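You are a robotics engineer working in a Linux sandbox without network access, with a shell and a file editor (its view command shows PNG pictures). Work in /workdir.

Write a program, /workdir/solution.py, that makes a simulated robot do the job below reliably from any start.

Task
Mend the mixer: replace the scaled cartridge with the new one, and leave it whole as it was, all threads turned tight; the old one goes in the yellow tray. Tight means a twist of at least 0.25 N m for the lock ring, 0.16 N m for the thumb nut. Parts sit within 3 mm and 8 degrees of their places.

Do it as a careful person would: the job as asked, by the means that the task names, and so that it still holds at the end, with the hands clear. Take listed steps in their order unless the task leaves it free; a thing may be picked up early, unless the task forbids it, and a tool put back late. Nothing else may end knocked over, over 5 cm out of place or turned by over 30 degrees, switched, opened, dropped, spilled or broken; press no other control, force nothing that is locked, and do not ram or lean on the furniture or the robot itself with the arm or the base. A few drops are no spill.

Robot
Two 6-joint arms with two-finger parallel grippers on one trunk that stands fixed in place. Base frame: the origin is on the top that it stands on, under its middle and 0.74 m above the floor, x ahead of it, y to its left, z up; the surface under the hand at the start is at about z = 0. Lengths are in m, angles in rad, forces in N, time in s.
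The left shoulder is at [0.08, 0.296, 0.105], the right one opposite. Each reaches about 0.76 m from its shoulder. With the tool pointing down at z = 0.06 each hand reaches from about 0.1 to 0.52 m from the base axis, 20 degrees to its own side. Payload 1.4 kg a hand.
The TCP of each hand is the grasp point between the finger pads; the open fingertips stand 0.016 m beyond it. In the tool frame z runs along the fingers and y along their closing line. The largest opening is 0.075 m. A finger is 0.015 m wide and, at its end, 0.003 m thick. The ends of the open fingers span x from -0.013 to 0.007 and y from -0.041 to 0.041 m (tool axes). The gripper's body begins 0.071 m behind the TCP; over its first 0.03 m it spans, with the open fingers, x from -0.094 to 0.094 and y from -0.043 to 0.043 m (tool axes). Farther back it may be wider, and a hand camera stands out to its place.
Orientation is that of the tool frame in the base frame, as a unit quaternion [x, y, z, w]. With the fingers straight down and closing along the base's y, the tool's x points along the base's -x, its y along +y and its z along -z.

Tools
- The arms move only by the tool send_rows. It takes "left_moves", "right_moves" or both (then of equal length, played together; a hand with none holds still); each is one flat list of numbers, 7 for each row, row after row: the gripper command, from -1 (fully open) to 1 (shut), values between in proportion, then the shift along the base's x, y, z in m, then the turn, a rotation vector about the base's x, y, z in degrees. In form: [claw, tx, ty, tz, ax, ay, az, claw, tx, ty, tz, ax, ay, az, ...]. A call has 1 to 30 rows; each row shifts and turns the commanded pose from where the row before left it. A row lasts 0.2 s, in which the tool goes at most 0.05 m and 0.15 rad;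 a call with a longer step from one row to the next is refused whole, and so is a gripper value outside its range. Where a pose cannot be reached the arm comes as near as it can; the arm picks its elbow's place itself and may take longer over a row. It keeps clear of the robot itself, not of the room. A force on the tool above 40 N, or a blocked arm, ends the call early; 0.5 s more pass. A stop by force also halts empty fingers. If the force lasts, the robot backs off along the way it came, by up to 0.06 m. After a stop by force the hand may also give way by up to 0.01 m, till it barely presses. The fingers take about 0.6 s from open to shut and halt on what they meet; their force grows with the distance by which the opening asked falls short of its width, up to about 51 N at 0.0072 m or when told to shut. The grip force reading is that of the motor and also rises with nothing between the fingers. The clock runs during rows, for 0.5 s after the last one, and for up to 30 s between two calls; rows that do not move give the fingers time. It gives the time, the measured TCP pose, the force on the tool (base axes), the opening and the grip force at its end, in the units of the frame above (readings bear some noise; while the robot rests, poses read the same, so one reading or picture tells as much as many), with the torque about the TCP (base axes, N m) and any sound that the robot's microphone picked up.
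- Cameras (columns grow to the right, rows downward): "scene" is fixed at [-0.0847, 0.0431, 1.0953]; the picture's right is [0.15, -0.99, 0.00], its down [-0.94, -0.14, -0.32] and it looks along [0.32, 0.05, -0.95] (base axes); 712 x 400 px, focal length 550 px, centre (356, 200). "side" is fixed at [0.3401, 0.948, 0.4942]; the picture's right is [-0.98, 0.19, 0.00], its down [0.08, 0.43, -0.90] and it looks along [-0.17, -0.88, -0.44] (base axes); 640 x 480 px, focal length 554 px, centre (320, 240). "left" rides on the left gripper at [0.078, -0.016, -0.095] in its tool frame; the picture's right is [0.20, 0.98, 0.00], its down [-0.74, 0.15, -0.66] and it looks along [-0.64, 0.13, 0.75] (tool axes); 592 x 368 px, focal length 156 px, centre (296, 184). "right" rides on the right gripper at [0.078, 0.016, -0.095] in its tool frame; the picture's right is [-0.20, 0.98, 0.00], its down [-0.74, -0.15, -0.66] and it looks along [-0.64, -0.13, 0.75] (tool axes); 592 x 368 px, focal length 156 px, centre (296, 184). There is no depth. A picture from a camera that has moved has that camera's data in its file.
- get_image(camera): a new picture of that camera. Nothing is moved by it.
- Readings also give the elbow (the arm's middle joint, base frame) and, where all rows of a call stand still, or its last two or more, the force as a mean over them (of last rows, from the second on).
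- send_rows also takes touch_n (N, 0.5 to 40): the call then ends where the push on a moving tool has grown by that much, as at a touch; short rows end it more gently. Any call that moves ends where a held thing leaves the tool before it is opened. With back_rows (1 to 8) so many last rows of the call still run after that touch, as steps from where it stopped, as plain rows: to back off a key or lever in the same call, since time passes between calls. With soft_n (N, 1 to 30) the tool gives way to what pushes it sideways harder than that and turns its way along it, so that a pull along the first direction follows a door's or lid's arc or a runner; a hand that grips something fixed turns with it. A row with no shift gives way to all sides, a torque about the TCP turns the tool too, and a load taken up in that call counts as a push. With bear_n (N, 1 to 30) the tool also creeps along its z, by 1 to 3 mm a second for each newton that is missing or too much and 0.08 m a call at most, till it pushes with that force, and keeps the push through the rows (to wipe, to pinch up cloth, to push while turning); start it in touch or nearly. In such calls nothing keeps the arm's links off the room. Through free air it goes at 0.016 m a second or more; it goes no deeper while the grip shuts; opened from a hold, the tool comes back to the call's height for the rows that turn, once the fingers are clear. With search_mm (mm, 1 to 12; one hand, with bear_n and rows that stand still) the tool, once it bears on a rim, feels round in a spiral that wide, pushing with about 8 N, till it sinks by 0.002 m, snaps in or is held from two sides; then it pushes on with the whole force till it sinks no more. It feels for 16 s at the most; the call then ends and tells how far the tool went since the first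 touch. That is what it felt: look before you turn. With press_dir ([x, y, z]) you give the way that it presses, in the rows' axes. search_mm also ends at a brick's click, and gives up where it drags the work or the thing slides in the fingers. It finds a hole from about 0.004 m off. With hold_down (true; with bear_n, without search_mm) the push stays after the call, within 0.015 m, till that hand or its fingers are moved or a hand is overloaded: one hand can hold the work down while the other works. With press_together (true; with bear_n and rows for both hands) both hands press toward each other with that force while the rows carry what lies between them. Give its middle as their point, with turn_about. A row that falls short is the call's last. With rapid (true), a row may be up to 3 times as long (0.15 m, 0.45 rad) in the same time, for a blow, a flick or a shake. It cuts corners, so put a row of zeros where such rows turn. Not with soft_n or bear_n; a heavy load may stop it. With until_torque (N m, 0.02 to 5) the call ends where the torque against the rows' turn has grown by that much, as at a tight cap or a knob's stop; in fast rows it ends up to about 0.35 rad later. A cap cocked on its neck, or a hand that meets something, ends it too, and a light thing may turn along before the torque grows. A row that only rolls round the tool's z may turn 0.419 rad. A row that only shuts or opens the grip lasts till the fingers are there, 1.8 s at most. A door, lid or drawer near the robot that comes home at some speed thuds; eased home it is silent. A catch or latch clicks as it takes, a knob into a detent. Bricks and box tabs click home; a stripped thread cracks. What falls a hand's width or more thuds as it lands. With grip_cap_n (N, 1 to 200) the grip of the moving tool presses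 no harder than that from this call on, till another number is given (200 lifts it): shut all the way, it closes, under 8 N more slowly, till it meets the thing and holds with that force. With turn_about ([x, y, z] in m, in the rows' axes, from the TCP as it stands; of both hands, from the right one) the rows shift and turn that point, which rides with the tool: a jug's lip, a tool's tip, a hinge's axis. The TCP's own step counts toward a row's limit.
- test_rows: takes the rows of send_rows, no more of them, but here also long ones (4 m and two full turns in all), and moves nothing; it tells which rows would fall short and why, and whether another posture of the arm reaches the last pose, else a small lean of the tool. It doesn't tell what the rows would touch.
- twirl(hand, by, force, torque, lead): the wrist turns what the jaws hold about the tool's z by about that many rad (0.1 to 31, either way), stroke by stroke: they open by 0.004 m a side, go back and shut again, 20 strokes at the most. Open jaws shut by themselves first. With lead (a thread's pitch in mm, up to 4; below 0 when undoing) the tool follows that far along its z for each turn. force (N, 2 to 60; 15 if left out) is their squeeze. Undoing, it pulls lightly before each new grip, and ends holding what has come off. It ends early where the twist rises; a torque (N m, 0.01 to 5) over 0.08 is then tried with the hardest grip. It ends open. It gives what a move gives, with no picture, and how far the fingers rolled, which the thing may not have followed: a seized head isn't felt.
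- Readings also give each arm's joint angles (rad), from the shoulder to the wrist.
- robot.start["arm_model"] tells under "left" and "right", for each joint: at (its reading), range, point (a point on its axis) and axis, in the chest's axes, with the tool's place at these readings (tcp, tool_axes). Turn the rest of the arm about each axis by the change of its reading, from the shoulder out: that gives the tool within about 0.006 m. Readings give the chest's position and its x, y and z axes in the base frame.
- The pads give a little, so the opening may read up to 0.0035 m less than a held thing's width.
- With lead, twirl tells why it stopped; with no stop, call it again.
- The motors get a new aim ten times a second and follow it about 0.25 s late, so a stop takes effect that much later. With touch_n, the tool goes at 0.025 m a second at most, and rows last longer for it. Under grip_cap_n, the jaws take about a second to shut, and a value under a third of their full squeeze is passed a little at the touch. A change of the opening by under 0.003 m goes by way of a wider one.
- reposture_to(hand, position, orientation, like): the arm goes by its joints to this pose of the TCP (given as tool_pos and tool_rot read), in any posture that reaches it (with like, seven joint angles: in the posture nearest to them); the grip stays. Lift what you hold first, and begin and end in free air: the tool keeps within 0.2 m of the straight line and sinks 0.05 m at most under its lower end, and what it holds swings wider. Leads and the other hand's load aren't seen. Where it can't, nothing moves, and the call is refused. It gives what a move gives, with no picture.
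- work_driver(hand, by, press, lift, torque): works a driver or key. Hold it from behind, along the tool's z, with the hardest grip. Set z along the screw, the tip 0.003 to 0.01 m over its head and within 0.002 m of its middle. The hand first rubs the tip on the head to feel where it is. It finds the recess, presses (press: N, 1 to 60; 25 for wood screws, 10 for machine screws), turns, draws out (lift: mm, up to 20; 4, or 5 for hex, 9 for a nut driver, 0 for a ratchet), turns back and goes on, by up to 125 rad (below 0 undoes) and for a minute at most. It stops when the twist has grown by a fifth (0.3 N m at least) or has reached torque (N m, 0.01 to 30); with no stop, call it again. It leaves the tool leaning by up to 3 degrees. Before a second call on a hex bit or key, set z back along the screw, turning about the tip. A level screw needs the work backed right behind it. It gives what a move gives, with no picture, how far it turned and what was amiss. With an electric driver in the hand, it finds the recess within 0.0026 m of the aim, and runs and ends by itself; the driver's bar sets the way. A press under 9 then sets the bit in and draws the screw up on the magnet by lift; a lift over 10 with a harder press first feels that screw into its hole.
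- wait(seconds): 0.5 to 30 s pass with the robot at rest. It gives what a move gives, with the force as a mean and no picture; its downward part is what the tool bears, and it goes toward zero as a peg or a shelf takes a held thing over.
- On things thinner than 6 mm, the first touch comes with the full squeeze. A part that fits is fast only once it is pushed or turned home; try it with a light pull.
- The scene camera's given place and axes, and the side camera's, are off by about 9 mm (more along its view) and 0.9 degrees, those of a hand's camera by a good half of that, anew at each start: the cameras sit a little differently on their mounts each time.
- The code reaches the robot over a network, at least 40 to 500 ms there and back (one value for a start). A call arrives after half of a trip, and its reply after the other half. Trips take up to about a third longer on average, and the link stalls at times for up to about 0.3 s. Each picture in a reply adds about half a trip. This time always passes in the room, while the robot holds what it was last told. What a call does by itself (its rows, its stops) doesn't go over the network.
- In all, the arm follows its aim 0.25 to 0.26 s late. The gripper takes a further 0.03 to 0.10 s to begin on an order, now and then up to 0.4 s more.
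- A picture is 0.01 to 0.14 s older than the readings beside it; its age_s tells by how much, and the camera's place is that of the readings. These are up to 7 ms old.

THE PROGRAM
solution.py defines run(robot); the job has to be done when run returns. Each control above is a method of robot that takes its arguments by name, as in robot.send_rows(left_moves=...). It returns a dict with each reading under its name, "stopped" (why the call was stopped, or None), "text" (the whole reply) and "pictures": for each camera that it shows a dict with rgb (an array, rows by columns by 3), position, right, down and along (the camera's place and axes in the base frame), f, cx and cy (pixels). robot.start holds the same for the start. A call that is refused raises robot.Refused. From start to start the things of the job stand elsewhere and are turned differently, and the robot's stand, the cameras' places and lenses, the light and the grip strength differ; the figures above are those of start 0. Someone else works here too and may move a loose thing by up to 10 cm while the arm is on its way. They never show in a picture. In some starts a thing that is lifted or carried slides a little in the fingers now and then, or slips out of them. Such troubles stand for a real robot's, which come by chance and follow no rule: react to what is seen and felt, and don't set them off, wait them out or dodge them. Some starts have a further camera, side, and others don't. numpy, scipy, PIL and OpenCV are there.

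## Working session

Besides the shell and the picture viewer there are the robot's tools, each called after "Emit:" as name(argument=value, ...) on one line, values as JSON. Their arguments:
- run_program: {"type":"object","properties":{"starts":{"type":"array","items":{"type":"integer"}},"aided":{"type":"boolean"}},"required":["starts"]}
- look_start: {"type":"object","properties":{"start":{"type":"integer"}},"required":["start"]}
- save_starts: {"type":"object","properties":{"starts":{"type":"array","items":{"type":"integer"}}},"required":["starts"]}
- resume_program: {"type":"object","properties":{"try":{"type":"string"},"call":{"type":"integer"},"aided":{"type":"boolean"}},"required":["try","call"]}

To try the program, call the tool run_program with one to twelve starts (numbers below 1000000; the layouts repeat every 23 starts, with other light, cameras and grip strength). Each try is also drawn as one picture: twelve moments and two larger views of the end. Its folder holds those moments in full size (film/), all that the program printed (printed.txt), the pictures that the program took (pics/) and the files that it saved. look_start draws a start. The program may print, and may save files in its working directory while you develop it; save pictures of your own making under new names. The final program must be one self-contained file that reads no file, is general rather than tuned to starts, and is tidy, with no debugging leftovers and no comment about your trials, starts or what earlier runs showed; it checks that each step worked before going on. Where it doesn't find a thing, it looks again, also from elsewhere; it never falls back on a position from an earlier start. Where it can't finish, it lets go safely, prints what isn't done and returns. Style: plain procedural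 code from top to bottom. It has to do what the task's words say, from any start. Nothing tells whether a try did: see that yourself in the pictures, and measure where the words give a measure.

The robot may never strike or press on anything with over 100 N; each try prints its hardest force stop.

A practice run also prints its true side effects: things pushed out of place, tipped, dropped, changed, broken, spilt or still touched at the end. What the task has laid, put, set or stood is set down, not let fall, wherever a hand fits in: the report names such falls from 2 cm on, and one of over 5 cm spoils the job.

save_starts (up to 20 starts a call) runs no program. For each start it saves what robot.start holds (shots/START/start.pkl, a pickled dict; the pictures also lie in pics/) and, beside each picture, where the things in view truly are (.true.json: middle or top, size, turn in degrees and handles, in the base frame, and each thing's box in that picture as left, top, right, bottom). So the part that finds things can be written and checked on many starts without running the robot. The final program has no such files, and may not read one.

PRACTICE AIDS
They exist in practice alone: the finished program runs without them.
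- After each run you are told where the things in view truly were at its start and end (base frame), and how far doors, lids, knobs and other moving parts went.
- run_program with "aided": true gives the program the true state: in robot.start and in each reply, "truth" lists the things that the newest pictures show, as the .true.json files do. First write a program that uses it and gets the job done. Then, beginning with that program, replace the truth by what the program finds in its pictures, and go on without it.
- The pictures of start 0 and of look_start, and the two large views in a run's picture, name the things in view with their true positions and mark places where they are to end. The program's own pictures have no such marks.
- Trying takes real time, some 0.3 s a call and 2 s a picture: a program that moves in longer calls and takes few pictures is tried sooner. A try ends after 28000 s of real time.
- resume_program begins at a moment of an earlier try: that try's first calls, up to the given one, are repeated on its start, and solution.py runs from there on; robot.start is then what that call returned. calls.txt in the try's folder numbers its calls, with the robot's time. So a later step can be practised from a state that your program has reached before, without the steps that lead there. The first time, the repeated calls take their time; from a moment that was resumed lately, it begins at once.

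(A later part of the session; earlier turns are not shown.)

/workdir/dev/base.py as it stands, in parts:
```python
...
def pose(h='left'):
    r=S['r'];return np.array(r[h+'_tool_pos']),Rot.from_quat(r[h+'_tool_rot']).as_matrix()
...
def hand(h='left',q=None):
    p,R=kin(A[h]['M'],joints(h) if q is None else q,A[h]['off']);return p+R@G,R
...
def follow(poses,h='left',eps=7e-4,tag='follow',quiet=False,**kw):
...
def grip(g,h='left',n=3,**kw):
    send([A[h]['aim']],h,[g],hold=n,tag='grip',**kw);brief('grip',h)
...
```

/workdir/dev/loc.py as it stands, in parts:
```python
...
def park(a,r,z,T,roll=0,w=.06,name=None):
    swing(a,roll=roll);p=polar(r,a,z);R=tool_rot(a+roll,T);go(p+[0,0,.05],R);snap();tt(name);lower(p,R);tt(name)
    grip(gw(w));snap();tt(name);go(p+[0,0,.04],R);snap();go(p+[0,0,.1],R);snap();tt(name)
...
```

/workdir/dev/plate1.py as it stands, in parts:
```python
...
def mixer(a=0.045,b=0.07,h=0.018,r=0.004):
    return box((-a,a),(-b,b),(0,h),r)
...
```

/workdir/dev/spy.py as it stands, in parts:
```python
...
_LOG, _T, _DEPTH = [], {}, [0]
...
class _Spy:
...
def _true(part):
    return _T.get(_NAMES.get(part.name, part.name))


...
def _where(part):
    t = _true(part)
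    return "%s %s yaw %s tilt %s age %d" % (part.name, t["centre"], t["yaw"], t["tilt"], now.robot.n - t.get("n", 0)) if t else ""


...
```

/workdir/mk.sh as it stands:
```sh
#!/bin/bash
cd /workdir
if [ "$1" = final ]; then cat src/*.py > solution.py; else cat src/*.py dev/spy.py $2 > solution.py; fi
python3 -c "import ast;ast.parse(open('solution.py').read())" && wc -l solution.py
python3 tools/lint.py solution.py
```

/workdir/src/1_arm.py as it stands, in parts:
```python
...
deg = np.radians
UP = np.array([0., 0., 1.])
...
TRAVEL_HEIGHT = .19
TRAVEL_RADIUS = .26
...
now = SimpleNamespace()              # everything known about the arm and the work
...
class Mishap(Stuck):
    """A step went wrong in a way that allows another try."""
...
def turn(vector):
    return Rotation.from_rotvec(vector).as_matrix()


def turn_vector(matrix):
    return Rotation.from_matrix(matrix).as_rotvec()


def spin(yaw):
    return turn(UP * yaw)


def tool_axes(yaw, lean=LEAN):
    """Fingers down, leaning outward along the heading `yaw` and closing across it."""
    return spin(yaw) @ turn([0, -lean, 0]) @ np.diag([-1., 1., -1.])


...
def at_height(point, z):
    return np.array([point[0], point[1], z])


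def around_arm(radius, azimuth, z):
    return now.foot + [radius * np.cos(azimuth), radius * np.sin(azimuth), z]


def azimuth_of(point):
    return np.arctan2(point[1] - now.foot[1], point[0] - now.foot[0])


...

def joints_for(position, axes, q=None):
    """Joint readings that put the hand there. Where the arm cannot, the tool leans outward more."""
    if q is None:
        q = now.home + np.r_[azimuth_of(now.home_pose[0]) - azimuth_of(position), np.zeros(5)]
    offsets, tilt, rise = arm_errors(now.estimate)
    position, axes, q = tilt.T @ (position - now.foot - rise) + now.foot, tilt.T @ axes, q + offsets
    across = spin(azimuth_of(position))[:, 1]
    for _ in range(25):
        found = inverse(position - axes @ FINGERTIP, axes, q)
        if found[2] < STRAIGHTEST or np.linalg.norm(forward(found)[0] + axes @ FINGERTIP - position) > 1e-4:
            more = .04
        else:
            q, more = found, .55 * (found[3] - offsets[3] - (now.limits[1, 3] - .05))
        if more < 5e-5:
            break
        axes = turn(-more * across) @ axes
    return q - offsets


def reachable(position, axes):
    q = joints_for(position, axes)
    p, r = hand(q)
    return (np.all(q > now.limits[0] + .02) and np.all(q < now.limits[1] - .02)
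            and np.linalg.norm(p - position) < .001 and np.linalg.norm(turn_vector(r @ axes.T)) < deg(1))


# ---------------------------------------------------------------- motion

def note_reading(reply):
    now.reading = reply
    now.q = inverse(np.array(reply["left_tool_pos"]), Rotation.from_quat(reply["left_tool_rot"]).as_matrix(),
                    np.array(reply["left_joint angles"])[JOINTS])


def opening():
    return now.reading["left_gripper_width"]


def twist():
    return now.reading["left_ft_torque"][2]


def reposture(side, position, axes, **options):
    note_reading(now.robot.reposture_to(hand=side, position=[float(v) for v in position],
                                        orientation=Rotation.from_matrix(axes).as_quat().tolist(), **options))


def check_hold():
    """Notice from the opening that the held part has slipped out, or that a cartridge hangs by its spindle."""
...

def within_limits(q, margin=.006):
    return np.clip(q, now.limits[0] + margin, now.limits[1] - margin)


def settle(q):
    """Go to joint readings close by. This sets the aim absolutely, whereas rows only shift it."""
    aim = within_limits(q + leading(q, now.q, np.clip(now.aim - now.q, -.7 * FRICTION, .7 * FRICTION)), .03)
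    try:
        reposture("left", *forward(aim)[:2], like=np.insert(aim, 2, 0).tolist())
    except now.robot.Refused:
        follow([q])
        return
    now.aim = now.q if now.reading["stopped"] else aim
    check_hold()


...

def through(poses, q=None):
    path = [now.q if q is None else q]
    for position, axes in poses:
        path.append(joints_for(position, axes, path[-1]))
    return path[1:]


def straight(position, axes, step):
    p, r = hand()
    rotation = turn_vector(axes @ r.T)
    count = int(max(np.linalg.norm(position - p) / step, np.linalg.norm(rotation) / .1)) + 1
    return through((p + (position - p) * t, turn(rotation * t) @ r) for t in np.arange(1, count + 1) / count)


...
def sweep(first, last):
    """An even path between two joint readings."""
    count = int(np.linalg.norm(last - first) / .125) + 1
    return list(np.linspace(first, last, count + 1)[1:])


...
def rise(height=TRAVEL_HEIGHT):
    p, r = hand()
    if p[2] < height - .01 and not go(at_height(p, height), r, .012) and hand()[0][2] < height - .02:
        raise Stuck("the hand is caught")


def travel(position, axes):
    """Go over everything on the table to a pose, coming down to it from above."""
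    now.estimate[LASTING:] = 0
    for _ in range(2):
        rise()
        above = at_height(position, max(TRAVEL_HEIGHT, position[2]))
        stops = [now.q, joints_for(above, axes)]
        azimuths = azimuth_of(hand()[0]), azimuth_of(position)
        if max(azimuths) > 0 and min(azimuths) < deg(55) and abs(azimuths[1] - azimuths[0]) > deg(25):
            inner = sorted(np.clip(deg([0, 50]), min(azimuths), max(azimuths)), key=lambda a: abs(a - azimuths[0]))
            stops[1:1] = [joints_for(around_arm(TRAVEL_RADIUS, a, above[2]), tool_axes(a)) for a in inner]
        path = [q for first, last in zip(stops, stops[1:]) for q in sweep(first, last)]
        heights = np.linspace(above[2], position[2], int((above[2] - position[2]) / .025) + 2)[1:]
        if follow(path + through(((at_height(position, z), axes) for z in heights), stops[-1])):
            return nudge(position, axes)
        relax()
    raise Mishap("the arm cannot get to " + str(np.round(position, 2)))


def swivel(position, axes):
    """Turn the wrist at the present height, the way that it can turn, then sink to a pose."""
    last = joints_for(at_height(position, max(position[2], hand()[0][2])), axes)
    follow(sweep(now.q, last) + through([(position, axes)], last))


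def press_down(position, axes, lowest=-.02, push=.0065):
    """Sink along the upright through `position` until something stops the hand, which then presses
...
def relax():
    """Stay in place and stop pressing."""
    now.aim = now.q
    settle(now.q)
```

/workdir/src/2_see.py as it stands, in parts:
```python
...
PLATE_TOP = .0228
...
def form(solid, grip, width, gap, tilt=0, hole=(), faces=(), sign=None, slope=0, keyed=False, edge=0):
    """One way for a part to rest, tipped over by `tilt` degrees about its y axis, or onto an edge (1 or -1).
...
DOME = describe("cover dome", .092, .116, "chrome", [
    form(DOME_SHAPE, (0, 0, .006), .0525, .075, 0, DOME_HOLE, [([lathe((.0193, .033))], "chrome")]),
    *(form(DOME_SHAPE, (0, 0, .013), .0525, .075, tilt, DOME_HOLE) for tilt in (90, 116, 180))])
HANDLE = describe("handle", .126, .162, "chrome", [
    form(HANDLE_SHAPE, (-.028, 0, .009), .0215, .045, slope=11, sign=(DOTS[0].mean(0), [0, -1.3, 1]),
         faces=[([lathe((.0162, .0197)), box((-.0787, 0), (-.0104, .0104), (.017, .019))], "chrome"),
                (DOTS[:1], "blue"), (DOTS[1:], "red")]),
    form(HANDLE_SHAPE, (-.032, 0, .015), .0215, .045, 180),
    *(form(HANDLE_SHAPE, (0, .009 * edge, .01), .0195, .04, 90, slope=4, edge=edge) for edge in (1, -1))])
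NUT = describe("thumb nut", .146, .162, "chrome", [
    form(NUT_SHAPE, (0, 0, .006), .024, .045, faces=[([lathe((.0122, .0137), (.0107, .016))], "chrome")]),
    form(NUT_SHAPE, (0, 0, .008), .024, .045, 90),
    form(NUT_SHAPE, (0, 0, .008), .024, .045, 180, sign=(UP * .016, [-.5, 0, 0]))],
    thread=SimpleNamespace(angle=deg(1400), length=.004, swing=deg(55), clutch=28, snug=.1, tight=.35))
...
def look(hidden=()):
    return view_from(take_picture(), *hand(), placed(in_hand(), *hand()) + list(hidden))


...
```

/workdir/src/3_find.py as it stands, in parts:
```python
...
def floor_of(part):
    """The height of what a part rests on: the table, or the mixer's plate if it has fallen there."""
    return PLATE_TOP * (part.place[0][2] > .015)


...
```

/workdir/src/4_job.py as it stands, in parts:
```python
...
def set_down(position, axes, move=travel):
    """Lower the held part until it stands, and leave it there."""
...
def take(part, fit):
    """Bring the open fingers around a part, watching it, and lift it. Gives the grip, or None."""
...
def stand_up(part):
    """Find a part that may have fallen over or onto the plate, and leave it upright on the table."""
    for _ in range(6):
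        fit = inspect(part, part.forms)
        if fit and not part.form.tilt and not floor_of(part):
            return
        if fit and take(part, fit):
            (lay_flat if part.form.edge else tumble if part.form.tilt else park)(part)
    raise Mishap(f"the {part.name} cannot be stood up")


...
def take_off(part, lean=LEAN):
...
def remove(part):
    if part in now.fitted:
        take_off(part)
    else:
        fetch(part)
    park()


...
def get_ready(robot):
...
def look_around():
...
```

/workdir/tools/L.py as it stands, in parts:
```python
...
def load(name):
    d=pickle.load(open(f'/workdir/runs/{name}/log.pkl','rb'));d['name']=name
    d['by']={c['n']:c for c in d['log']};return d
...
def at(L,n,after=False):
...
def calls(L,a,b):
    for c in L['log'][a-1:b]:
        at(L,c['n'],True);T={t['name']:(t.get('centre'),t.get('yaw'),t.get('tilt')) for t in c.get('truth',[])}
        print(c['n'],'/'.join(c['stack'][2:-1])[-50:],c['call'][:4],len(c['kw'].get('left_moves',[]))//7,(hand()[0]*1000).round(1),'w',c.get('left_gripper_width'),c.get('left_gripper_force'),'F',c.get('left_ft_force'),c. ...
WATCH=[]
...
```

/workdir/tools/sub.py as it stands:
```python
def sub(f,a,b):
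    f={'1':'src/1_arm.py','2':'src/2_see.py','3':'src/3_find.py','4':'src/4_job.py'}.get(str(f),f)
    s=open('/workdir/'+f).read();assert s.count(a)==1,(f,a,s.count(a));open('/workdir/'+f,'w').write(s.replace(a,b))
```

```bash
cd /workdir && cat > /tmp/a.py <<'EOF'
exec(open('tools/L.py').read())
L=load('046_start2100');WATCH=['thumb nut','new cartridge']
calls(L,354,366);calls(L,380,384);calls(L,404,416)
for n in (355,356,357,382):
    c=L['by'][n]
    if c['call']!='send_rows':continue
    r=np.reshape(c['kw']['left_moves'],(-1,7));print(n);print(r.round(3))
    at(L,n);print('q before',now.q);at(L,n,True);print('q after',now.q)
at(L,354,True);print(mixer()[0])
L=load('046_start2093');at(L,331,True)
p=np.array([.23,.2525,.028]);r=tool_axes(deg(-80),deg(37));q=joints_for(p,r)
for z in np.arange(.03,.2,.02):
    q=joints_for(at_height(p,z),r,q);q2=joints_for(at_height(p,z),r);print(z.round(2),q,hand(q)[0],q2)
EOF
python3 /tmp/a.py | cut -c1-250
```

```text
354 sist/persist/recover/stand_up/inspect/look_at/look get_ 0 [316.5 200.7 189.2] w None None F None None  [] ([0.261, 0.166, 0.03], -76.0, 0) ([0.191, 0.152, 0.043], -133.0, 0)
355 /persist/persist/recover/stand_up/take/grip/follow send 2 [316.8 201.5 188.9] w 0.0367 0.0 F [1.2, -1.4, 2.5] [-0.07, -0.03, -0.05]  [] ([0.261, 0.166, 0.03], -76.0, 0) ([0.191, 0.152, 0.043], -133.0, 0)
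356 ersist/persist/recover/stand_up/take/swivel/follow send 30 [259.9 182.7 187.2] w 0.0367 0.0 F [3.7, -3.3, 3.5] [-0.11, 0.0, 0.06]  [] ([0.261, 0.166, 0.03], -76.0, 0) ([0.191, 0.152, 0.043], -133.0, 0)
357 ersist/persist/recover/stand_up/take/swivel/follow send 10 [253.2 176.3  71.7] w 0.0368 1.2 F [-4.9, -4.5, 21.1] [0.14, 0.41, 0.23]  [] ([0.261, 0.166, 0.03], -76.0, 0) ([0.191, 0.152, 0.043], -133.0, 0)
358 persist/persist/recover/stand_up/take/look_at/look get_ 0 [253.2 176.3  71.7] w None None F None None  [] ([0.261, 0.166, 0.03], -76.0, 0) ([0.191, 0.152, 0.043], -133.0, 0)
359 un/persist/persist/recover/stand_up/take/go/follow send 7 [251.9 177.7  67.6] w 0.037 1.2 F [-5.3, -6.7, 33.4] [0.32, 0.65, 0.23]  [] ([0.261, 0.166, 0.03], -76.0, 0) ([0.191, 0.152, 0.043], -133.0, 0)
360 over/stand_up/take/feel_table/press_down/go/follow send 4 [253.9 176.4  72.4] w 0.0368 1.2 F [-6.4, 3.1, 5.8] [0.06, 0.03, 0.1]  [] ([0.261, 0.166, 0.03], -76.0, 0) ([0.191, 0.152, 0.043], -133.0, 0)
361 sist/recover/stand_up/take/feel_table/relax/settle repo 0 [252.9 177.7  73.2] w 0.0367 0.1 F [-1.4, 0.5, 0.9] [0.05, 0.01, 0.02]  [] ([0.261, 0.166, 0.03], -76.0, 0) ([0.191, 0.152, 0.043], -133.0, 0)
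362 persist/persist/recover/stand_up/take/nudge/settle repo 0 [261.3 159.3  76.5] w 0.0367 0.0 F [-1.3, 5.1, -1.8] [0.08, 0.01, -0.05]  [] ([0.261, 0.166, 0.03], -76.0, 0) ([0.191, 0.152, 0.043], -133.0, 0)
363 persist/persist/recover/stand_up/take/nudge/settle repo 0 [260.1 157.7  76.1] w 0.0367 0.0 F [-1.7, 3.9, -2.1] [0.0, -0.06, -0.1]  [] ([0.261, 0.166, 0.03], -76.0, 0) ([0.191, 0.152, 0.043], -133.0, 0)
364 persist/persist/recover/stand_up/take/look_at/look get_ 0 [260.1 157.7  76.1] w None None F None None  [] ([0.261, 0.166, 0.03], -76.0, 0) ([0.191, 0.152, 0.043], -133.0, 0)
365 persist/recover/stand_up/take/close_on/grip/follow send 2 [259.9 157.6  76.2] w 0.0 44.8 F [-1.8, 4.1, -1.4] [-0.01, -0.1, -0.09]  [] ([0.261, 0.166, 0.03], -76.0, 0) ([0.191, 0.152, 0.043], -133.0, 0)
366 /persist/recover/stand_up/take/let_go/relax/settle repo 0 [260.4 157.8  76.3] w 0.0 45.3 F [-0.2, 0.9, 1.0] [0.0, -0.04, -0.02]  [] ([0.261, 0.166, 0.03], -76.0, 0) ([0.191, 0.152, 0.043], -133.0, 0)
380 /persist/persist/recover/stand_up/take/grip/follow send 2 [317.2 200.5 187.7] w 0.0369 0.1 F [1.0, -0.7, 2.3] [-0.02, 0.08, -0.08]  [] ([0.261, 0.166, 0.03], -76.0, 0) ([0.191, 0.152, 0.043], -133.0, 0)
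381 ersist/persist/recover/stand_up/take/swivel/follow send 30 [261.1 182.8 186.6] w 0.0369 0.0 F [3.5, -3.2, 4.0] [-0.08, 0.0, 0.06]  [] ([0.261, 0.166, 0.03], -76.0, 0) ([0.191, 0.152, 0.043], -133.0, 0)
382 ersist/persist/recover/stand_up/take/swivel/follow send 11 [255.3 175.2  72.7] w 0.0369 0.0 F [-1.1, -1.9, 2.9] [0.02, 0.03, 0.04] stopped in row 11 (left hand): the force on the tool passed its limit at 40 N (the readings are from after the stop
383 persist/persist/recover/stand_up/take/look_at/look get_ 0 [255.3 175.2  72.7] w None None F None None  [] ([0.261, 0.166, 0.03], -76.0, 0) ([0.191, 0.152, 0.043], -133.0, 0)
384 un/persist/persist/recover/stand_up/take/go/follow send 8 [253.9 175.8  66.9] w 0.037 1.6 F [-3.5, -13.2, 37.6] [0.47, 0.76, 0.27]  [] ([0.261, 0.166, 0.03], -76.0, 0) ([0.191, 0.152, 0.043], -133.0, 0)
404 sist/persist/recover/stand_up/inspect/look_at/look get_ 0 [317.3 199.6 189. ] w None None F None None  [] ([0.261, 0.166, 0.03], -76.0, 0) ([0.191, 0.152, 0.043], -133.0, 0)
405 /persist/persist/recover/stand_up/take/grip/follow send 2 [317.6 200.1 188.7] w 0.037 0.1 F [-0.3, -1.3, 0.5] [-0.08, -0.04, 0.02]  [] ([0.261, 0.166, 0.03], -76.0, 0) ([0.191, 0.152, 0.043], -133.0, 0)
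406 ersist/persist/recover/stand_up/take/swivel/follow send 30 [262.3 179.9 187.6] w 0.037 0.1 F [3.5, -3.0, 3.1] [0.02, 0.06, 0.03]  [] ([0.261, 0.166, 0.03], -76.0, 0) ([0.191, 0.152, 0.043], -133.0, 0)
407 ersist/persist/recover/stand_up/take/swivel/follow send 10 [258.2 166.7  46.5] w 0.037 0.0 F [-1.6, 0.1, 1.7] [0.07, -0.01, 0.04]  [] ([0.261, 0.166, 0.03], -76.0, 0) ([0.191, 0.152, 0.043], -133.0, 0)
408 persist/persist/recover/stand_up/take/look_at/look get_ 0 [258.2 166.7  46.5] w None None F None None  [] ([0.261, 0.166, 0.03], -76.0, 0) ([0.191, 0.152, 0.043], -133.0, 0)
409 un/persist/persist/recover/stand_up/take/go/follow send 4 [259.9 166.1  26.2] w 0.037 0.0 F [-1.9, -0.8, 2.1] [0.08, -0.04, 0.06]  [] ([0.261, 0.166, 0.03], -76.0, 0) ([0.191, 0.152, 0.043], -133.0, 0)
410 over/stand_up/take/feel_table/press_down/go/follow send 3 [260.9 165.8  24.9] w 0.037 0.1 F [-0.9, -4.5, 8.3] [0.05, 0.2, 0.14]  [] ([0.261, 0.166, 0.03], -76.0, 0) ([0.191, 0.152, 0.043], -133.0, 0)
411 sist/recover/stand_up/take/feel_table/relax/settle repo 0 [260.2 165.9  25.4] w 0.037 0.1 F [-0.8, -0.5, 1.4] [-0.06, 0.06, 0.03]  [] ([0.261, 0.166, 0.03], -76.0, 0) ([0.191, 0.152, 0.043], -133.0, 0)
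412 persist/persist/recover/stand_up/take/nudge/settle repo 0 [261.  165.8  28.4] w 0.037 0.1 F [-2.8, 2.9, -0.3] [-0.12, 0.01, 0.04]  [] ([0.261, 0.166, 0.03], -76.0, 0) ([0.191, 0.152, 0.043], -133.0, 0)
413 persist/persist/recover/stand_up/take/look_at/look get_ 0 [261.  165.8  28.4] w None None F None None  [] ([0.261, 0.166, 0.03], -76.0, 0) ([0.191, 0.152, 0.043], -133.0, 0)
414 persist/recover/stand_up/take/close_on/grip/follow send 2 [260.6 166.2  29.4] w 0.0236 59.5 F [-4.2, 4.0, -0.4] [-0.08, -0.06, 0.05]  [] ([0.264, 0.165, 0.03], -76.0, 0) ([0.191, 0.152, 0.043], -133.0, 0)
415 rsist/persist/recover/stand_up/take/rise/go/follow send 15 [259.4 165.7 189.6] w 0.0236 59.1 F [0.5, 1.4, -3.3] [-0.12, 0.0, -0.09]  [] ([0.262, 0.167, 0.191], -76.0, 13) ([0.191, 0.152, 0.043], -133.0, 0)
416 sist/recover/stand_up/park/free_spot/travel/follow send 30 [250.9 478.2 191.8] w 0.0236 59.2 F [2.8, 2.6, 4.1] [-0.11, 0.01, -0.03]  [] ([0.251, 0.476, 0.192], 80.0, 26) ([0.191, 0.152, 0.043], -133.0, 0)
355
[[0.013 0.    0.    0.    0.    0.    0.   ]
 [0.013 0.    0.    0.    0.    0.    0.   ]]
q before [ 0.3554 -0.0199  1.5105  1.4875  1.77    1.1454]
q after [ 0.3521 -0.0206  1.5124  1.4861  1.7696  1.1458]
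356
[[ 0.013 -0.006 -0.002  0.002  0.771  0.004 -4.954]
 [ 0.013 -0.006 -0.002  0.002  0.771  0.004 -4.954]
 [ 0.013 -0.004 -0.001 -0.001  0.862  0.529 -4.164]
 [ 0.013 -0.004 -0.001 -0.001  0.862  0.529 -4.164]
 [ 0.013 -0.004 -0.001 -0.     0.87   0.516 -4.164]
 [ 0.013 -0.004 -0.001 -0.     0.87   0.516 -4.164]
 [ 0.013 -0.003 -0.    -0.     0.879  0.502 -4.164]
 [ 0.013 -0.003 -0.    -0.     0.879  0.502 -4.164]
 [ 0.013 -0.003 -0.    -0.     0.888  0.489 -4.164]
 [ 0.013 -0.003 -0.    -0.     0.888  0.489 -4.164]
 [ 0.013 -0.002 -0.    -0.     0.896  0.475 -4.164]
 [ 0.013 -0.002 -0.    -0.     0.896  0.475 -4.164]
 [ 0.013 -0.002  0.    -0.     0.905  0.461 -4.163]
 [ 0.013 -0.002  0.    -0.     0.905  0.461 -4.163]
 [ 0.013 -0.002  0.     0.     0.914  0.446 -4.163]
 [ 0.013 -0.002  0.     0.     0.914  0.446 -4.163]
 [ 0.013 -0.001 -0.     0.     0.923  0.432 -4.162]
 [ 0.013 -0.001 -0.     0.     0.923  0.432 -4.162]
 [ 0.013 -0.001 -0.     0.     0.932  0.417 -4.162]
 [ 0.013 -0.001 -0.     0.     0.932  0.417 -4.162]
 [ 0.013 -0.001 -0.     0.     0.941  0.402 -4.161]
 [ 0.013 -0.001 -0.     0.     0.941  0.402 -4.161]
 [ 0.013 -0.    -0.001  0.     0.951  0.386 -4.16 ]
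 [ 0.013 -0.    -0.001  0.     0.951  0.386 -4.16 ]
 [ 0.013 -0.    -0.001  0.     0.96   0.371 -4.159]
 [ 0.013 -0.    -0.001  0.     0.96   0.371 -4.159]
 [ 0.013 -0.    -0.001  0.     0.97   0.355 -4.158]
 [ 0.013 -0.    -0.001  0.     0.97   0.355 -4.158]
 [ 0.013  0.    -0.002  0.     0.979  0.339 -4.157]
 [ 0.013  0.    -0.002  0.     0.979  0.339 -4.157]]
q before [ 0.3521 -0.0206  1.5124  1.4861  1.7696  1.1458]
q after [ 0.8217 -0.1131  1.6574  1.4877  1.8129 -0.6067]
357
[[ 0.013  0.    -0.002  0.     0.989  0.322 -4.156]
 [ 0.013  0.    -0.002  0.     0.989  0.322 -4.156]
 [ 0.013  0.    -0.002  0.     0.999  0.306 -4.155]
 [ 0.013  0.    -0.002  0.     0.999  0.306 -4.155]
 [ 0.013 -0.    -0.003  0.     1.009  0.289 -4.153]
 [ 0.013 -0.    -0.003  0.     1.009  0.289 -4.153]
 [ 0.013  0.001 -0.002 -0.049  2.238  4.047  0.156]
 [ 0.013  0.001 -0.002 -0.049  2.238  4.047  0.156]
 [ 0.013  0.001 -0.002 -0.049  2.238  4.047  0.156]
 [ 0.013  0.     0.     0.     0.     0.     0.   ]]
q before [ 0.8217 -0.1131  1.6574  1.4877  1.8129 -0.6067]
q after [ 0.8937  0.0402  2.0058  1.2329  1.7758 -1.008 ]
382
[[ 0.013  0.    -0.002  0.     0.977  0.335 -4.164]
 [ 0.013  0.    -0.002  0.     0.977  0.335 -4.164]
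 [ 0.013  0.    -0.002  0.     0.987  0.319 -4.163]
 [ 0.013  0.    -0.002  0.     0.987  0.319 -4.163]
 [ 0.013 -0.    -0.003  0.     1.012  0.317 -4.161]
 [ 0.013 -0.    -0.003  0.     1.012  0.317 -4.161]
 [ 0.013  0.001 -0.002 -0.037  1.615  2.958  0.118]
 [ 0.013  0.001 -0.002 -0.037  1.615  2.958  0.118]
 [ 0.013  0.001 -0.002 -0.037  1.615  2.958  0.118]
 [ 0.013  0.001 -0.002 -0.037  1.615  2.958  0.118]
 [ 0.013  0.     0.     0.     0.     0.     0.   ]]
q before [ 0.8178 -0.1112  1.6583  1.484   1.8125 -0.6107]
q after [ 0.8894  0.0357  2.0037  1.2266  1.7757 -1.0136]
[0.2865 0.2011 0.    ]
0.03 [-0.1532 -0.3819  2.4907  1.0202  0.9273 -1.6026] [0.23   0.2525 0.03  ] [-0.1532 -0.3819  2.4907  1.0202  0.9273 -1.6026]
0.05 [-0.1529 -0.4055  2.4225  1.112   0.9273 -1.6022] [0.23   0.2525 0.05  ] [-0.1529 -0.4055  2.4225  1.112   0.9273 -1.6022]
0.07 [-0.1527 -0.4201  2.3504  1.1985  0.9273 -1.6019] [0.23   0.2525 0.07  ] [-0.1527 -0.4201  2.3504  1.1985  0.9273 -1.6019]
0.09 [-0.1524 -0.4268  2.2745  1.2807  0.9273 -1.6016] [0.23   0.2525 0.09  ] [-0.1524 -0.4268  2.2745  1.2807  0.9273 -1.6016]
0.11 [-0.1522 -0.4264  2.195   1.3597  0.9273 -1.6013] [0.23   0.2525 0.11  ] [-0.1522 -0.4264  2.195   1.3597  0.9273 -1.6013]
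0.13 [-0.1519 -0.4198  2.1118  1.4362  0.9273 -1.6009] [0.23   0.2525 0.13  ] [-0.1519 -0.4198  2.1118  1.4362  0.9273 -1.6009]
0.15 [-0.1815 -0.4598  2.0633  1.486   0.8985 -1.6379] [0.23   0.2525 0.15  ] [-0.1815 -0.4598  2.0633  1.486   0.8985 -1.6379]
0.17 [-0.3389 -0.6268  2.1265  1.4918  0.7513 -1.8343] [0.23   0.2525 0.17  ] [-0.3389 -0.6268  2.1265  1.4918  0.7513 -1.8343]
0.19 [ 0.0764  0.7867  1.483   2.3936  1.178  -1.1007] [0.23   0.2525 0.19  ] [ 0.0764  0.7867  1.483   2.3936  1.178  -1.1007]
```

```bash
cd /workdir && cat > /tmp/e3.py <<'EOF'
exec(open('/workdir/tools/sub.py').read())
sub(4, '''        if fit and take(part, fit):
            (lay_flat if part.form.edge else tumble if part.form.tilt else park)(part)
''', '''        if not fit or not take(part, fit):
            continue
        if part.form.tilt:
            (lay_flat if part.form.edge else tumble)(part)
        else:
            park()
''')
sub(1, '''        axes = turn(-more * across) @ axes
    return q - offsets


def reachable(position, axes):
    q = joints_for(position, axes)
    p, r = hand(q)
    return (np.all(q > now.limits[0] + .02) and np.all(q < now.limits[1] - .02)
            and np.linalg.norm(p - position) < .001 and np.linalg.norm(turn_vector(r @ axes.T)) < deg(1))
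''', '''        axes = turn(-more * across) @ axes
    if more > .02:
        raise Mishap(f"the arm cannot reach {np.round(position, 2)}")
    return q - offsets


def through(poses, q=None):
    path = [now.q if q is None else q]
    for position, axes in poses:
        path.append(joints_for(position, axes, path[-1]))
    return path[1:]


def descent(position, axes, height, step):
    """The path from a height straight down to a pose."""
    above = at_height(position, max(height, position[2]))
    points = np.linspace(above, position, int(np.ceil((above[2] - position[2]) / step)) + 1)
    return through(((point, axes) for point in points), joints_for(above, axes))


def within_limits(q, margin=.006):
    return np.clip(q, now.limits[0] + margin, now.limits[1] - margin)


def reachable(position, axes):
    """Whether the hand can take a pose, and come down to it smoothly."""
    try:
        q = joints_for(position, axes)
        return (np.all(q == within_limits(q, .02)) and np.linalg.norm(turn_vector(hand(q)[1] @ axes.T)) < deg(1)
                and np.abs(np.diff(descent(position, axes, TRAVEL_HEIGHT + .01, .02) + [q], axis=0)).max() < .2)
    except Mishap:
        return False
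''')
sub(1, '''def within_limits(q, margin=.006):
    return np.clip(q, now.limits[0] + margin, now.limits[1] - margin)


def settle(q):''', '''def settle(q):''')
sub(1, '''def through(poses, q=None):
    path = [now.q if q is None else q]
    for position, axes in poses:
        path.append(joints_for(position, axes, path[-1]))
    return path[1:]


def straight(''', '''def straight(''')
sub(1, '''        above = at_height(position, max(TRAVEL_HEIGHT, position[2]))
        stops = [now.q, joints_for(above, axes)]
''', '''        down = descent(position, axes, TRAVEL_HEIGHT, .025)
        stops = [now.q, down[0]]
''')
sub(1, '''            stops[1:1] = [joints_for(around_arm(TRAVEL_RADIUS, a, above[2]), tool_axes(a)) for a in inner]
        path = [q for first, last in zip(stops, stops[1:]) for q in sweep(first, last)]
        heights = np.linspace(above[2], position[2], int((above[2] - position[2]) / .025) + 2)[1:]
        if follow(path + through(((at_height(position, z), axes) for z in heights), stops[-1])):
''', '''            stops[1:1] = [joints_for(around_arm(TRAVEL_RADIUS, a, TRAVEL_HEIGHT), tool_axes(a)) for a in inner]
        if follow([q for first, last in zip(stops, stops[1:]) for q in sweep(first, last)] + down[1:]):
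''')
sub(1, '''    raise Mishap("the arm cannot get to " + str(np.round(position, 2)))''', '''    raise Mishap(f"the arm cannot get to {np.round(position, 2)}")''')
sub(1, '''    """Turn the wrist at the present height, the way that it can turn, then sink to a pose."""
    last = joints_for(at_height(position, max(position[2], hand()[0][2])), axes)
    follow(sweep(now.q, last) + through([(position, axes)], last))
''', '''    """Turn the wrist at the present height, the way that it can turn, then sink slowly to a pose."""
    down = descent(position, axes, hand()[0][2], .008)
    follow(sweep(now.q, down[0]) + down)
''')
EOF
python3 /tmp/e3.py && ./mk.sh final && cat > /tmp/a.py <<'EOF'
# does the stricter reachable() change any grip or view chosen in the logs?
import sys,importlib.util
exec(open('tools/L.py').read())
def old_reachable(position, axes):
    try: q = joints_for(position, axes)
    except Mishap: return False
    p, r = hand(q)
    return (np.all(q > now.limits[0] + .02) and np.all(q < now.limits[1] - .02)
            and np.linalg.norm(p - position) < .001 and np.linalg.norm(turn_vector(r @ axes.T)) < deg(1))
L=load('046_start2093');at(L,331,True)
for z in (.006,.046,.12):
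  print('z',z)
  for lean in (-13,0,13,21,29,37):
    rows=[]
    for roll in (0,45,90,-45,-90):
        rows.append(''.join('#' if reachable(around_arm(r,0,z),tool_axes(deg(roll),deg(lean))) else 'x' if old_reachable(around_arm(r,0,z),tool_axes(deg(roll),deg(lean))) else '.' for r in np.arange(.12,.63,.02)))
    print('%4d'%lean,*rows)
EOF
python3 /tmp/a.py
```

```text
1648 solution.py
undefined: [] unused: []
z 0.006
 -13 ##############............ x##############........... xx#################....... x##############........... xx#################.......
   0 #################......... ##################........ x###################...... ##################........ x###################......
  13 ####################...... ####################...... ####################...... ####################...... ####################......
  21 ######################.... x####################..... xx##################...... x####################..... xx##################......
  29 ##################x#####.. xx#####################... xxxx###############....... xx#####################... .xxx###############.......
  37 ########################## xx################xx####.. ..xxx##############....... xx################x#####.. .....##############.......
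z 0.046
 -13 ############.............. x#############............ xx################........ x#############............ xx################........
   0 ################.......... #################......... x##################....... #################......... x##################.......
  13 ####################...... ###################....... ##################........ ###################....... ##################........
  21 #####################..... x####################..... xx################........ x####################..... xx################........
  29 ##################x####... xx####################.... xxxx##############........ xx####################.... .xxx##############........
  37 #########################. xx################x####... ..xxx############......... xx################x####... .....############.........
z 0.12
 -13 .......................... ...####................... .x############............ ...####................... .x############............
   0 #############............. #############............. .##############........... #############............. .##############...........
  13 ##################........ #################......... ..############............ #################......... ..############............
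  21 ####################...... x##################....... ...###########............ x##################....... ...###########............
  29 ######################.... xx##################...... .....########............. xx##################...... .....########.............
  37 ########################.. xx####################.... .......................... .x####################.... ..........................
```

```bash
cd /workdir && cat > /tmp/b.py <<'EOF'
exec(open('tools/L.py').read())
L=load('046_start2093');at(L,331,True)
for r,roll,lean in ((.48,0,29),(.48,45,37),(.14,45,37),(.14,90,21),(.12,90,0)):
    try:
        d=np.array(descent(around_arm(r,0,.006),tool_axes(deg(roll),deg(lean)),.2,.02));print(r,roll,lean,np.abs(np.diff(d,axis=0)).max(1),d[0])
    except Mishap as m: print(r,roll,lean,m)
EOF
python3 /tmp/b.py
```

```text
0.48 0 29 [0.2126 0.1494 0.12   0.1014 0.0879 0.0772 0.0742 0.0719 0.0699 0.0682] [-0.001   0.6713  0.5952  1.3725  1.5692 -0.0587]
0.48 45 37 [0.2053 0.1459 0.1174 0.0993 0.086  0.0763 0.0735 0.0711 0.0691 0.0673] [0.1176 0.6808 0.6066 1.4215 2.0596 0.7349]
0.14 45 37 the arm cannot reach [0.2 0.3 0.2]
0.14 90 21 [0.0659 0.07   0.0713 0.0695 0.066  0.0592 0.0731 0.1938 2.9295 3.7666] [ 5.4309 -1.5648  2.4081  1.1811  1.1676  1.1365]
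0.12 90 0 the arm cannot reach [0.18 0.3  0.2 ]
```

```bash
cd /workdir && cat > /tmp/e4.py <<'EOF'
exec(open('/workdir/tools/sub.py').read())
sub(1, '''axis=0)).max() < .2)''', '''axis=0)).max() < .3)''')
sub(1, '''    if more > .02:
''', '''    if more > .02 or np.any(q != within_limits(q, -.3)):
''')
sub(1, '''def within_limits(q, margin=.006):
    return np.clip(q, now.limits[0] + margin, now.limits[1] - margin)


def reachable''', '''def reachable''')
sub(1, '''def joints_for(position''', '''def within_limits(q, margin=.006):
    return np.clip(q, now.limits[0] + margin, now.limits[1] - margin)


def joints_for(position''')
EOF
python3 /tmp/e4.py && cat > dev/x11.py <<'EOF'

# ---- experiment: can the shut fingertips drag a part?
def _drag(part, point, push):
    r = tool_axes(azimuth_of(point))
    d = spin(azimuth_of(point)) @ [-.02, 0, 0] if not floor_of(part) else np.array([-.02, 0, 0])
    grip(0, 10)
    travel(point + UP * .012, r)
    look(); a = _where(part)
    press_down(point, r, push=push)
    z = hand()[0][2]
    p = at_height(point, z - push)
    follow(through((p + d * t, r) for t in np.linspace(0, 1, 8)))
    f = now.reading["left_ft_force"]
    relax(); rise(.1); look()
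    print(push, "z", round(z, 4), f, a, "->", _where(part)[len(part.name):])
    moved = np.array(_true(part)["centre"]) - np.array(eval(a[a.index("["):a.index("]") + 1]))
    return point + moved * [1, 1, 0]
def run(robot):
    spy = _Spy(robot); _T["_m"] = at_height(_T["thumb nut"]["centre"], 0).round(2)
    try:
        get_ready(spy); look_around()
        take_off(NUT)
        set_down(mixer()[0] + [.035, .072, PLATE_TOP], spin(-now.held.turn))
        p = at_height(NUT.place[0], PLATE_TOP + .016)
        remove(HANDLE); remove(DOME)
        for push in (.0065, .01, .005): p = _drag(NUT, p, push)
        p = HANDLE.place[0] + HANDLE.place[1] @ [-.028, 0, .02]
        for push in (.0065, .01): p = _drag(HANDLE, p, push)
        p = DOME.place[0] + UP * .033
        for push in (.0065, .01): p = _drag(DOME, p, push)
    except Exception: print(traceback.format_exc()[-900:])
EOF
./mk.sh dev dev/x11.py
```

```text
1837 solution.py
undefined: [] unused: []
call unused locals {'cam'}
```

Emit:
run_program(starts=[2101], aided=true)

```text
start 2101: the program ran to its end; ended at 542 s after 264 calls; force stops 0; side effects: mt dome is still touched; picture: runs/047_start2101/film.png
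truly, at the start (base frame, m): new cartridge middle [0.303, -0.066, 0.043], turned 37.0 degrees; mixer handle middle [0.308, 0.2, 0.136], turned -90.0 degrees; cover dome middle [0.34, 0.2, 0.109], turned -90.0 degrees; thumb nut middle [0.34, 0.2, 0.154], turned -90.0 degrees; yellow tray top [0.226, 0.095, 0.004], turned 6.0 degrees; leaflet middle [0.559, 0.448, 0.133], turned -92.0 degrees; scrap tray middle [0.226, 0.095, 0.013], turned 6.0 degrees
truly, at the end (base frame, m): new cartridge middle [0.303, -0.066, 0.043], turned 37.0 degrees; limit collar middle [0.34, 0.2, 0.116], turned -90.0 degrees; mixer handle middle [0.18, 0.616, 0.007], turned -20.0 degrees; lock ring middle [0.34, 0.2, 0.101], turned -90.0 degrees; cover dome middle [0.035, 0.615, 0.092], turned 25.0 degrees; thumb nut middle [0.372, 0.271, 0.03], turned -35.0 degrees; scaled cartridge middle [0.338, 0.2, 0.113], turned -90.0 degrees; yellow tray top [0.226, 0.095, 0.004], turned 6.0 degrees
0.0065 z 0.0401 [5.8, 0.7, 3.5] thumb nut [0.376, 0.27, 0.03] yaw -38.0 tilt 0 age 0 ->  [0.373, 0.27, 0.03] yaw -38.0 tilt 0 age 0
0.01 z 0.0394 [6.2, 0.7, 6.1] thumb nut [0.373, 0.27, 0.03] yaw -38.0 tilt 0 age 0 ->  [0.373, 0.27, 0.03] yaw -38.0 tilt 0 age 0
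0.005 z 0.0401 [5.1, 1.4, 2.4] thumb nut [0.373, 0.27, 0.03] yaw -38.0 tilt 0 age 0 ->  [0.372, 0.271, 0.03] yaw -35.0 tilt 0 age 0
0.0065 z 0.0177 [1.4, 6.0, 2.9] handle [0.181, 0.618, 0.007] yaw -20.0 tilt 11 age 0 ->  [0.18, 0.617, 0.007] yaw -20.0 tilt 11 age 0
0.01 z 0.0175 [1.8, 6.8, 4.8] handle [0.18, 0.617, 0.007] yaw -20.0 tilt 11 age 0 ->  [0.18, 0.616, 0.007] yaw -20.0 tilt 11 age 0
0.0065 z 0.0213 [-0.7, 7.9, 3.4] cover dome [0.033, 0.628, 0.017] yaw 26.0 tilt 0 age 0 ->  [0.034, 0.618, 0.096] yaw 26.0 tilt 0 age 0
0.01 z 0.021 [-0.9, 6.1, 4.6] cover dome [0.035, 0.615, 0.037] yaw 26.0 tilt 4 age 0 ->  [0.035, 0.615, 0.092] yaw 25.0 tilt 0 age 0
```

```bash
cd /workdir && cat mk.sh && wc -l src/*.py && ls
```

```text
#!/bin/bash
cd /workdir
if [ "$1" = final ]; then cat src/*.py > solution.py; else cat src/*.py dev/spy.py $2 > solution.py; fi
python3 -c "import ast;ast.parse(open('solution.py').read())" && wc -l solution.py
python3 tools/lint.py solution.py
  361 src/1_arm.py
  447 src/2_see.py
  315 src/3_find.py
  525 src/4_job.py
 1648 total
b.sh
dev
final_v39.py
final_v43.py
final_v45.py
mk.sh
pics
runs
shots
solution.py
src
src_v26
src_v28
src_v30
src_v39
src_v43
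src_v45
start0
tools
v
```

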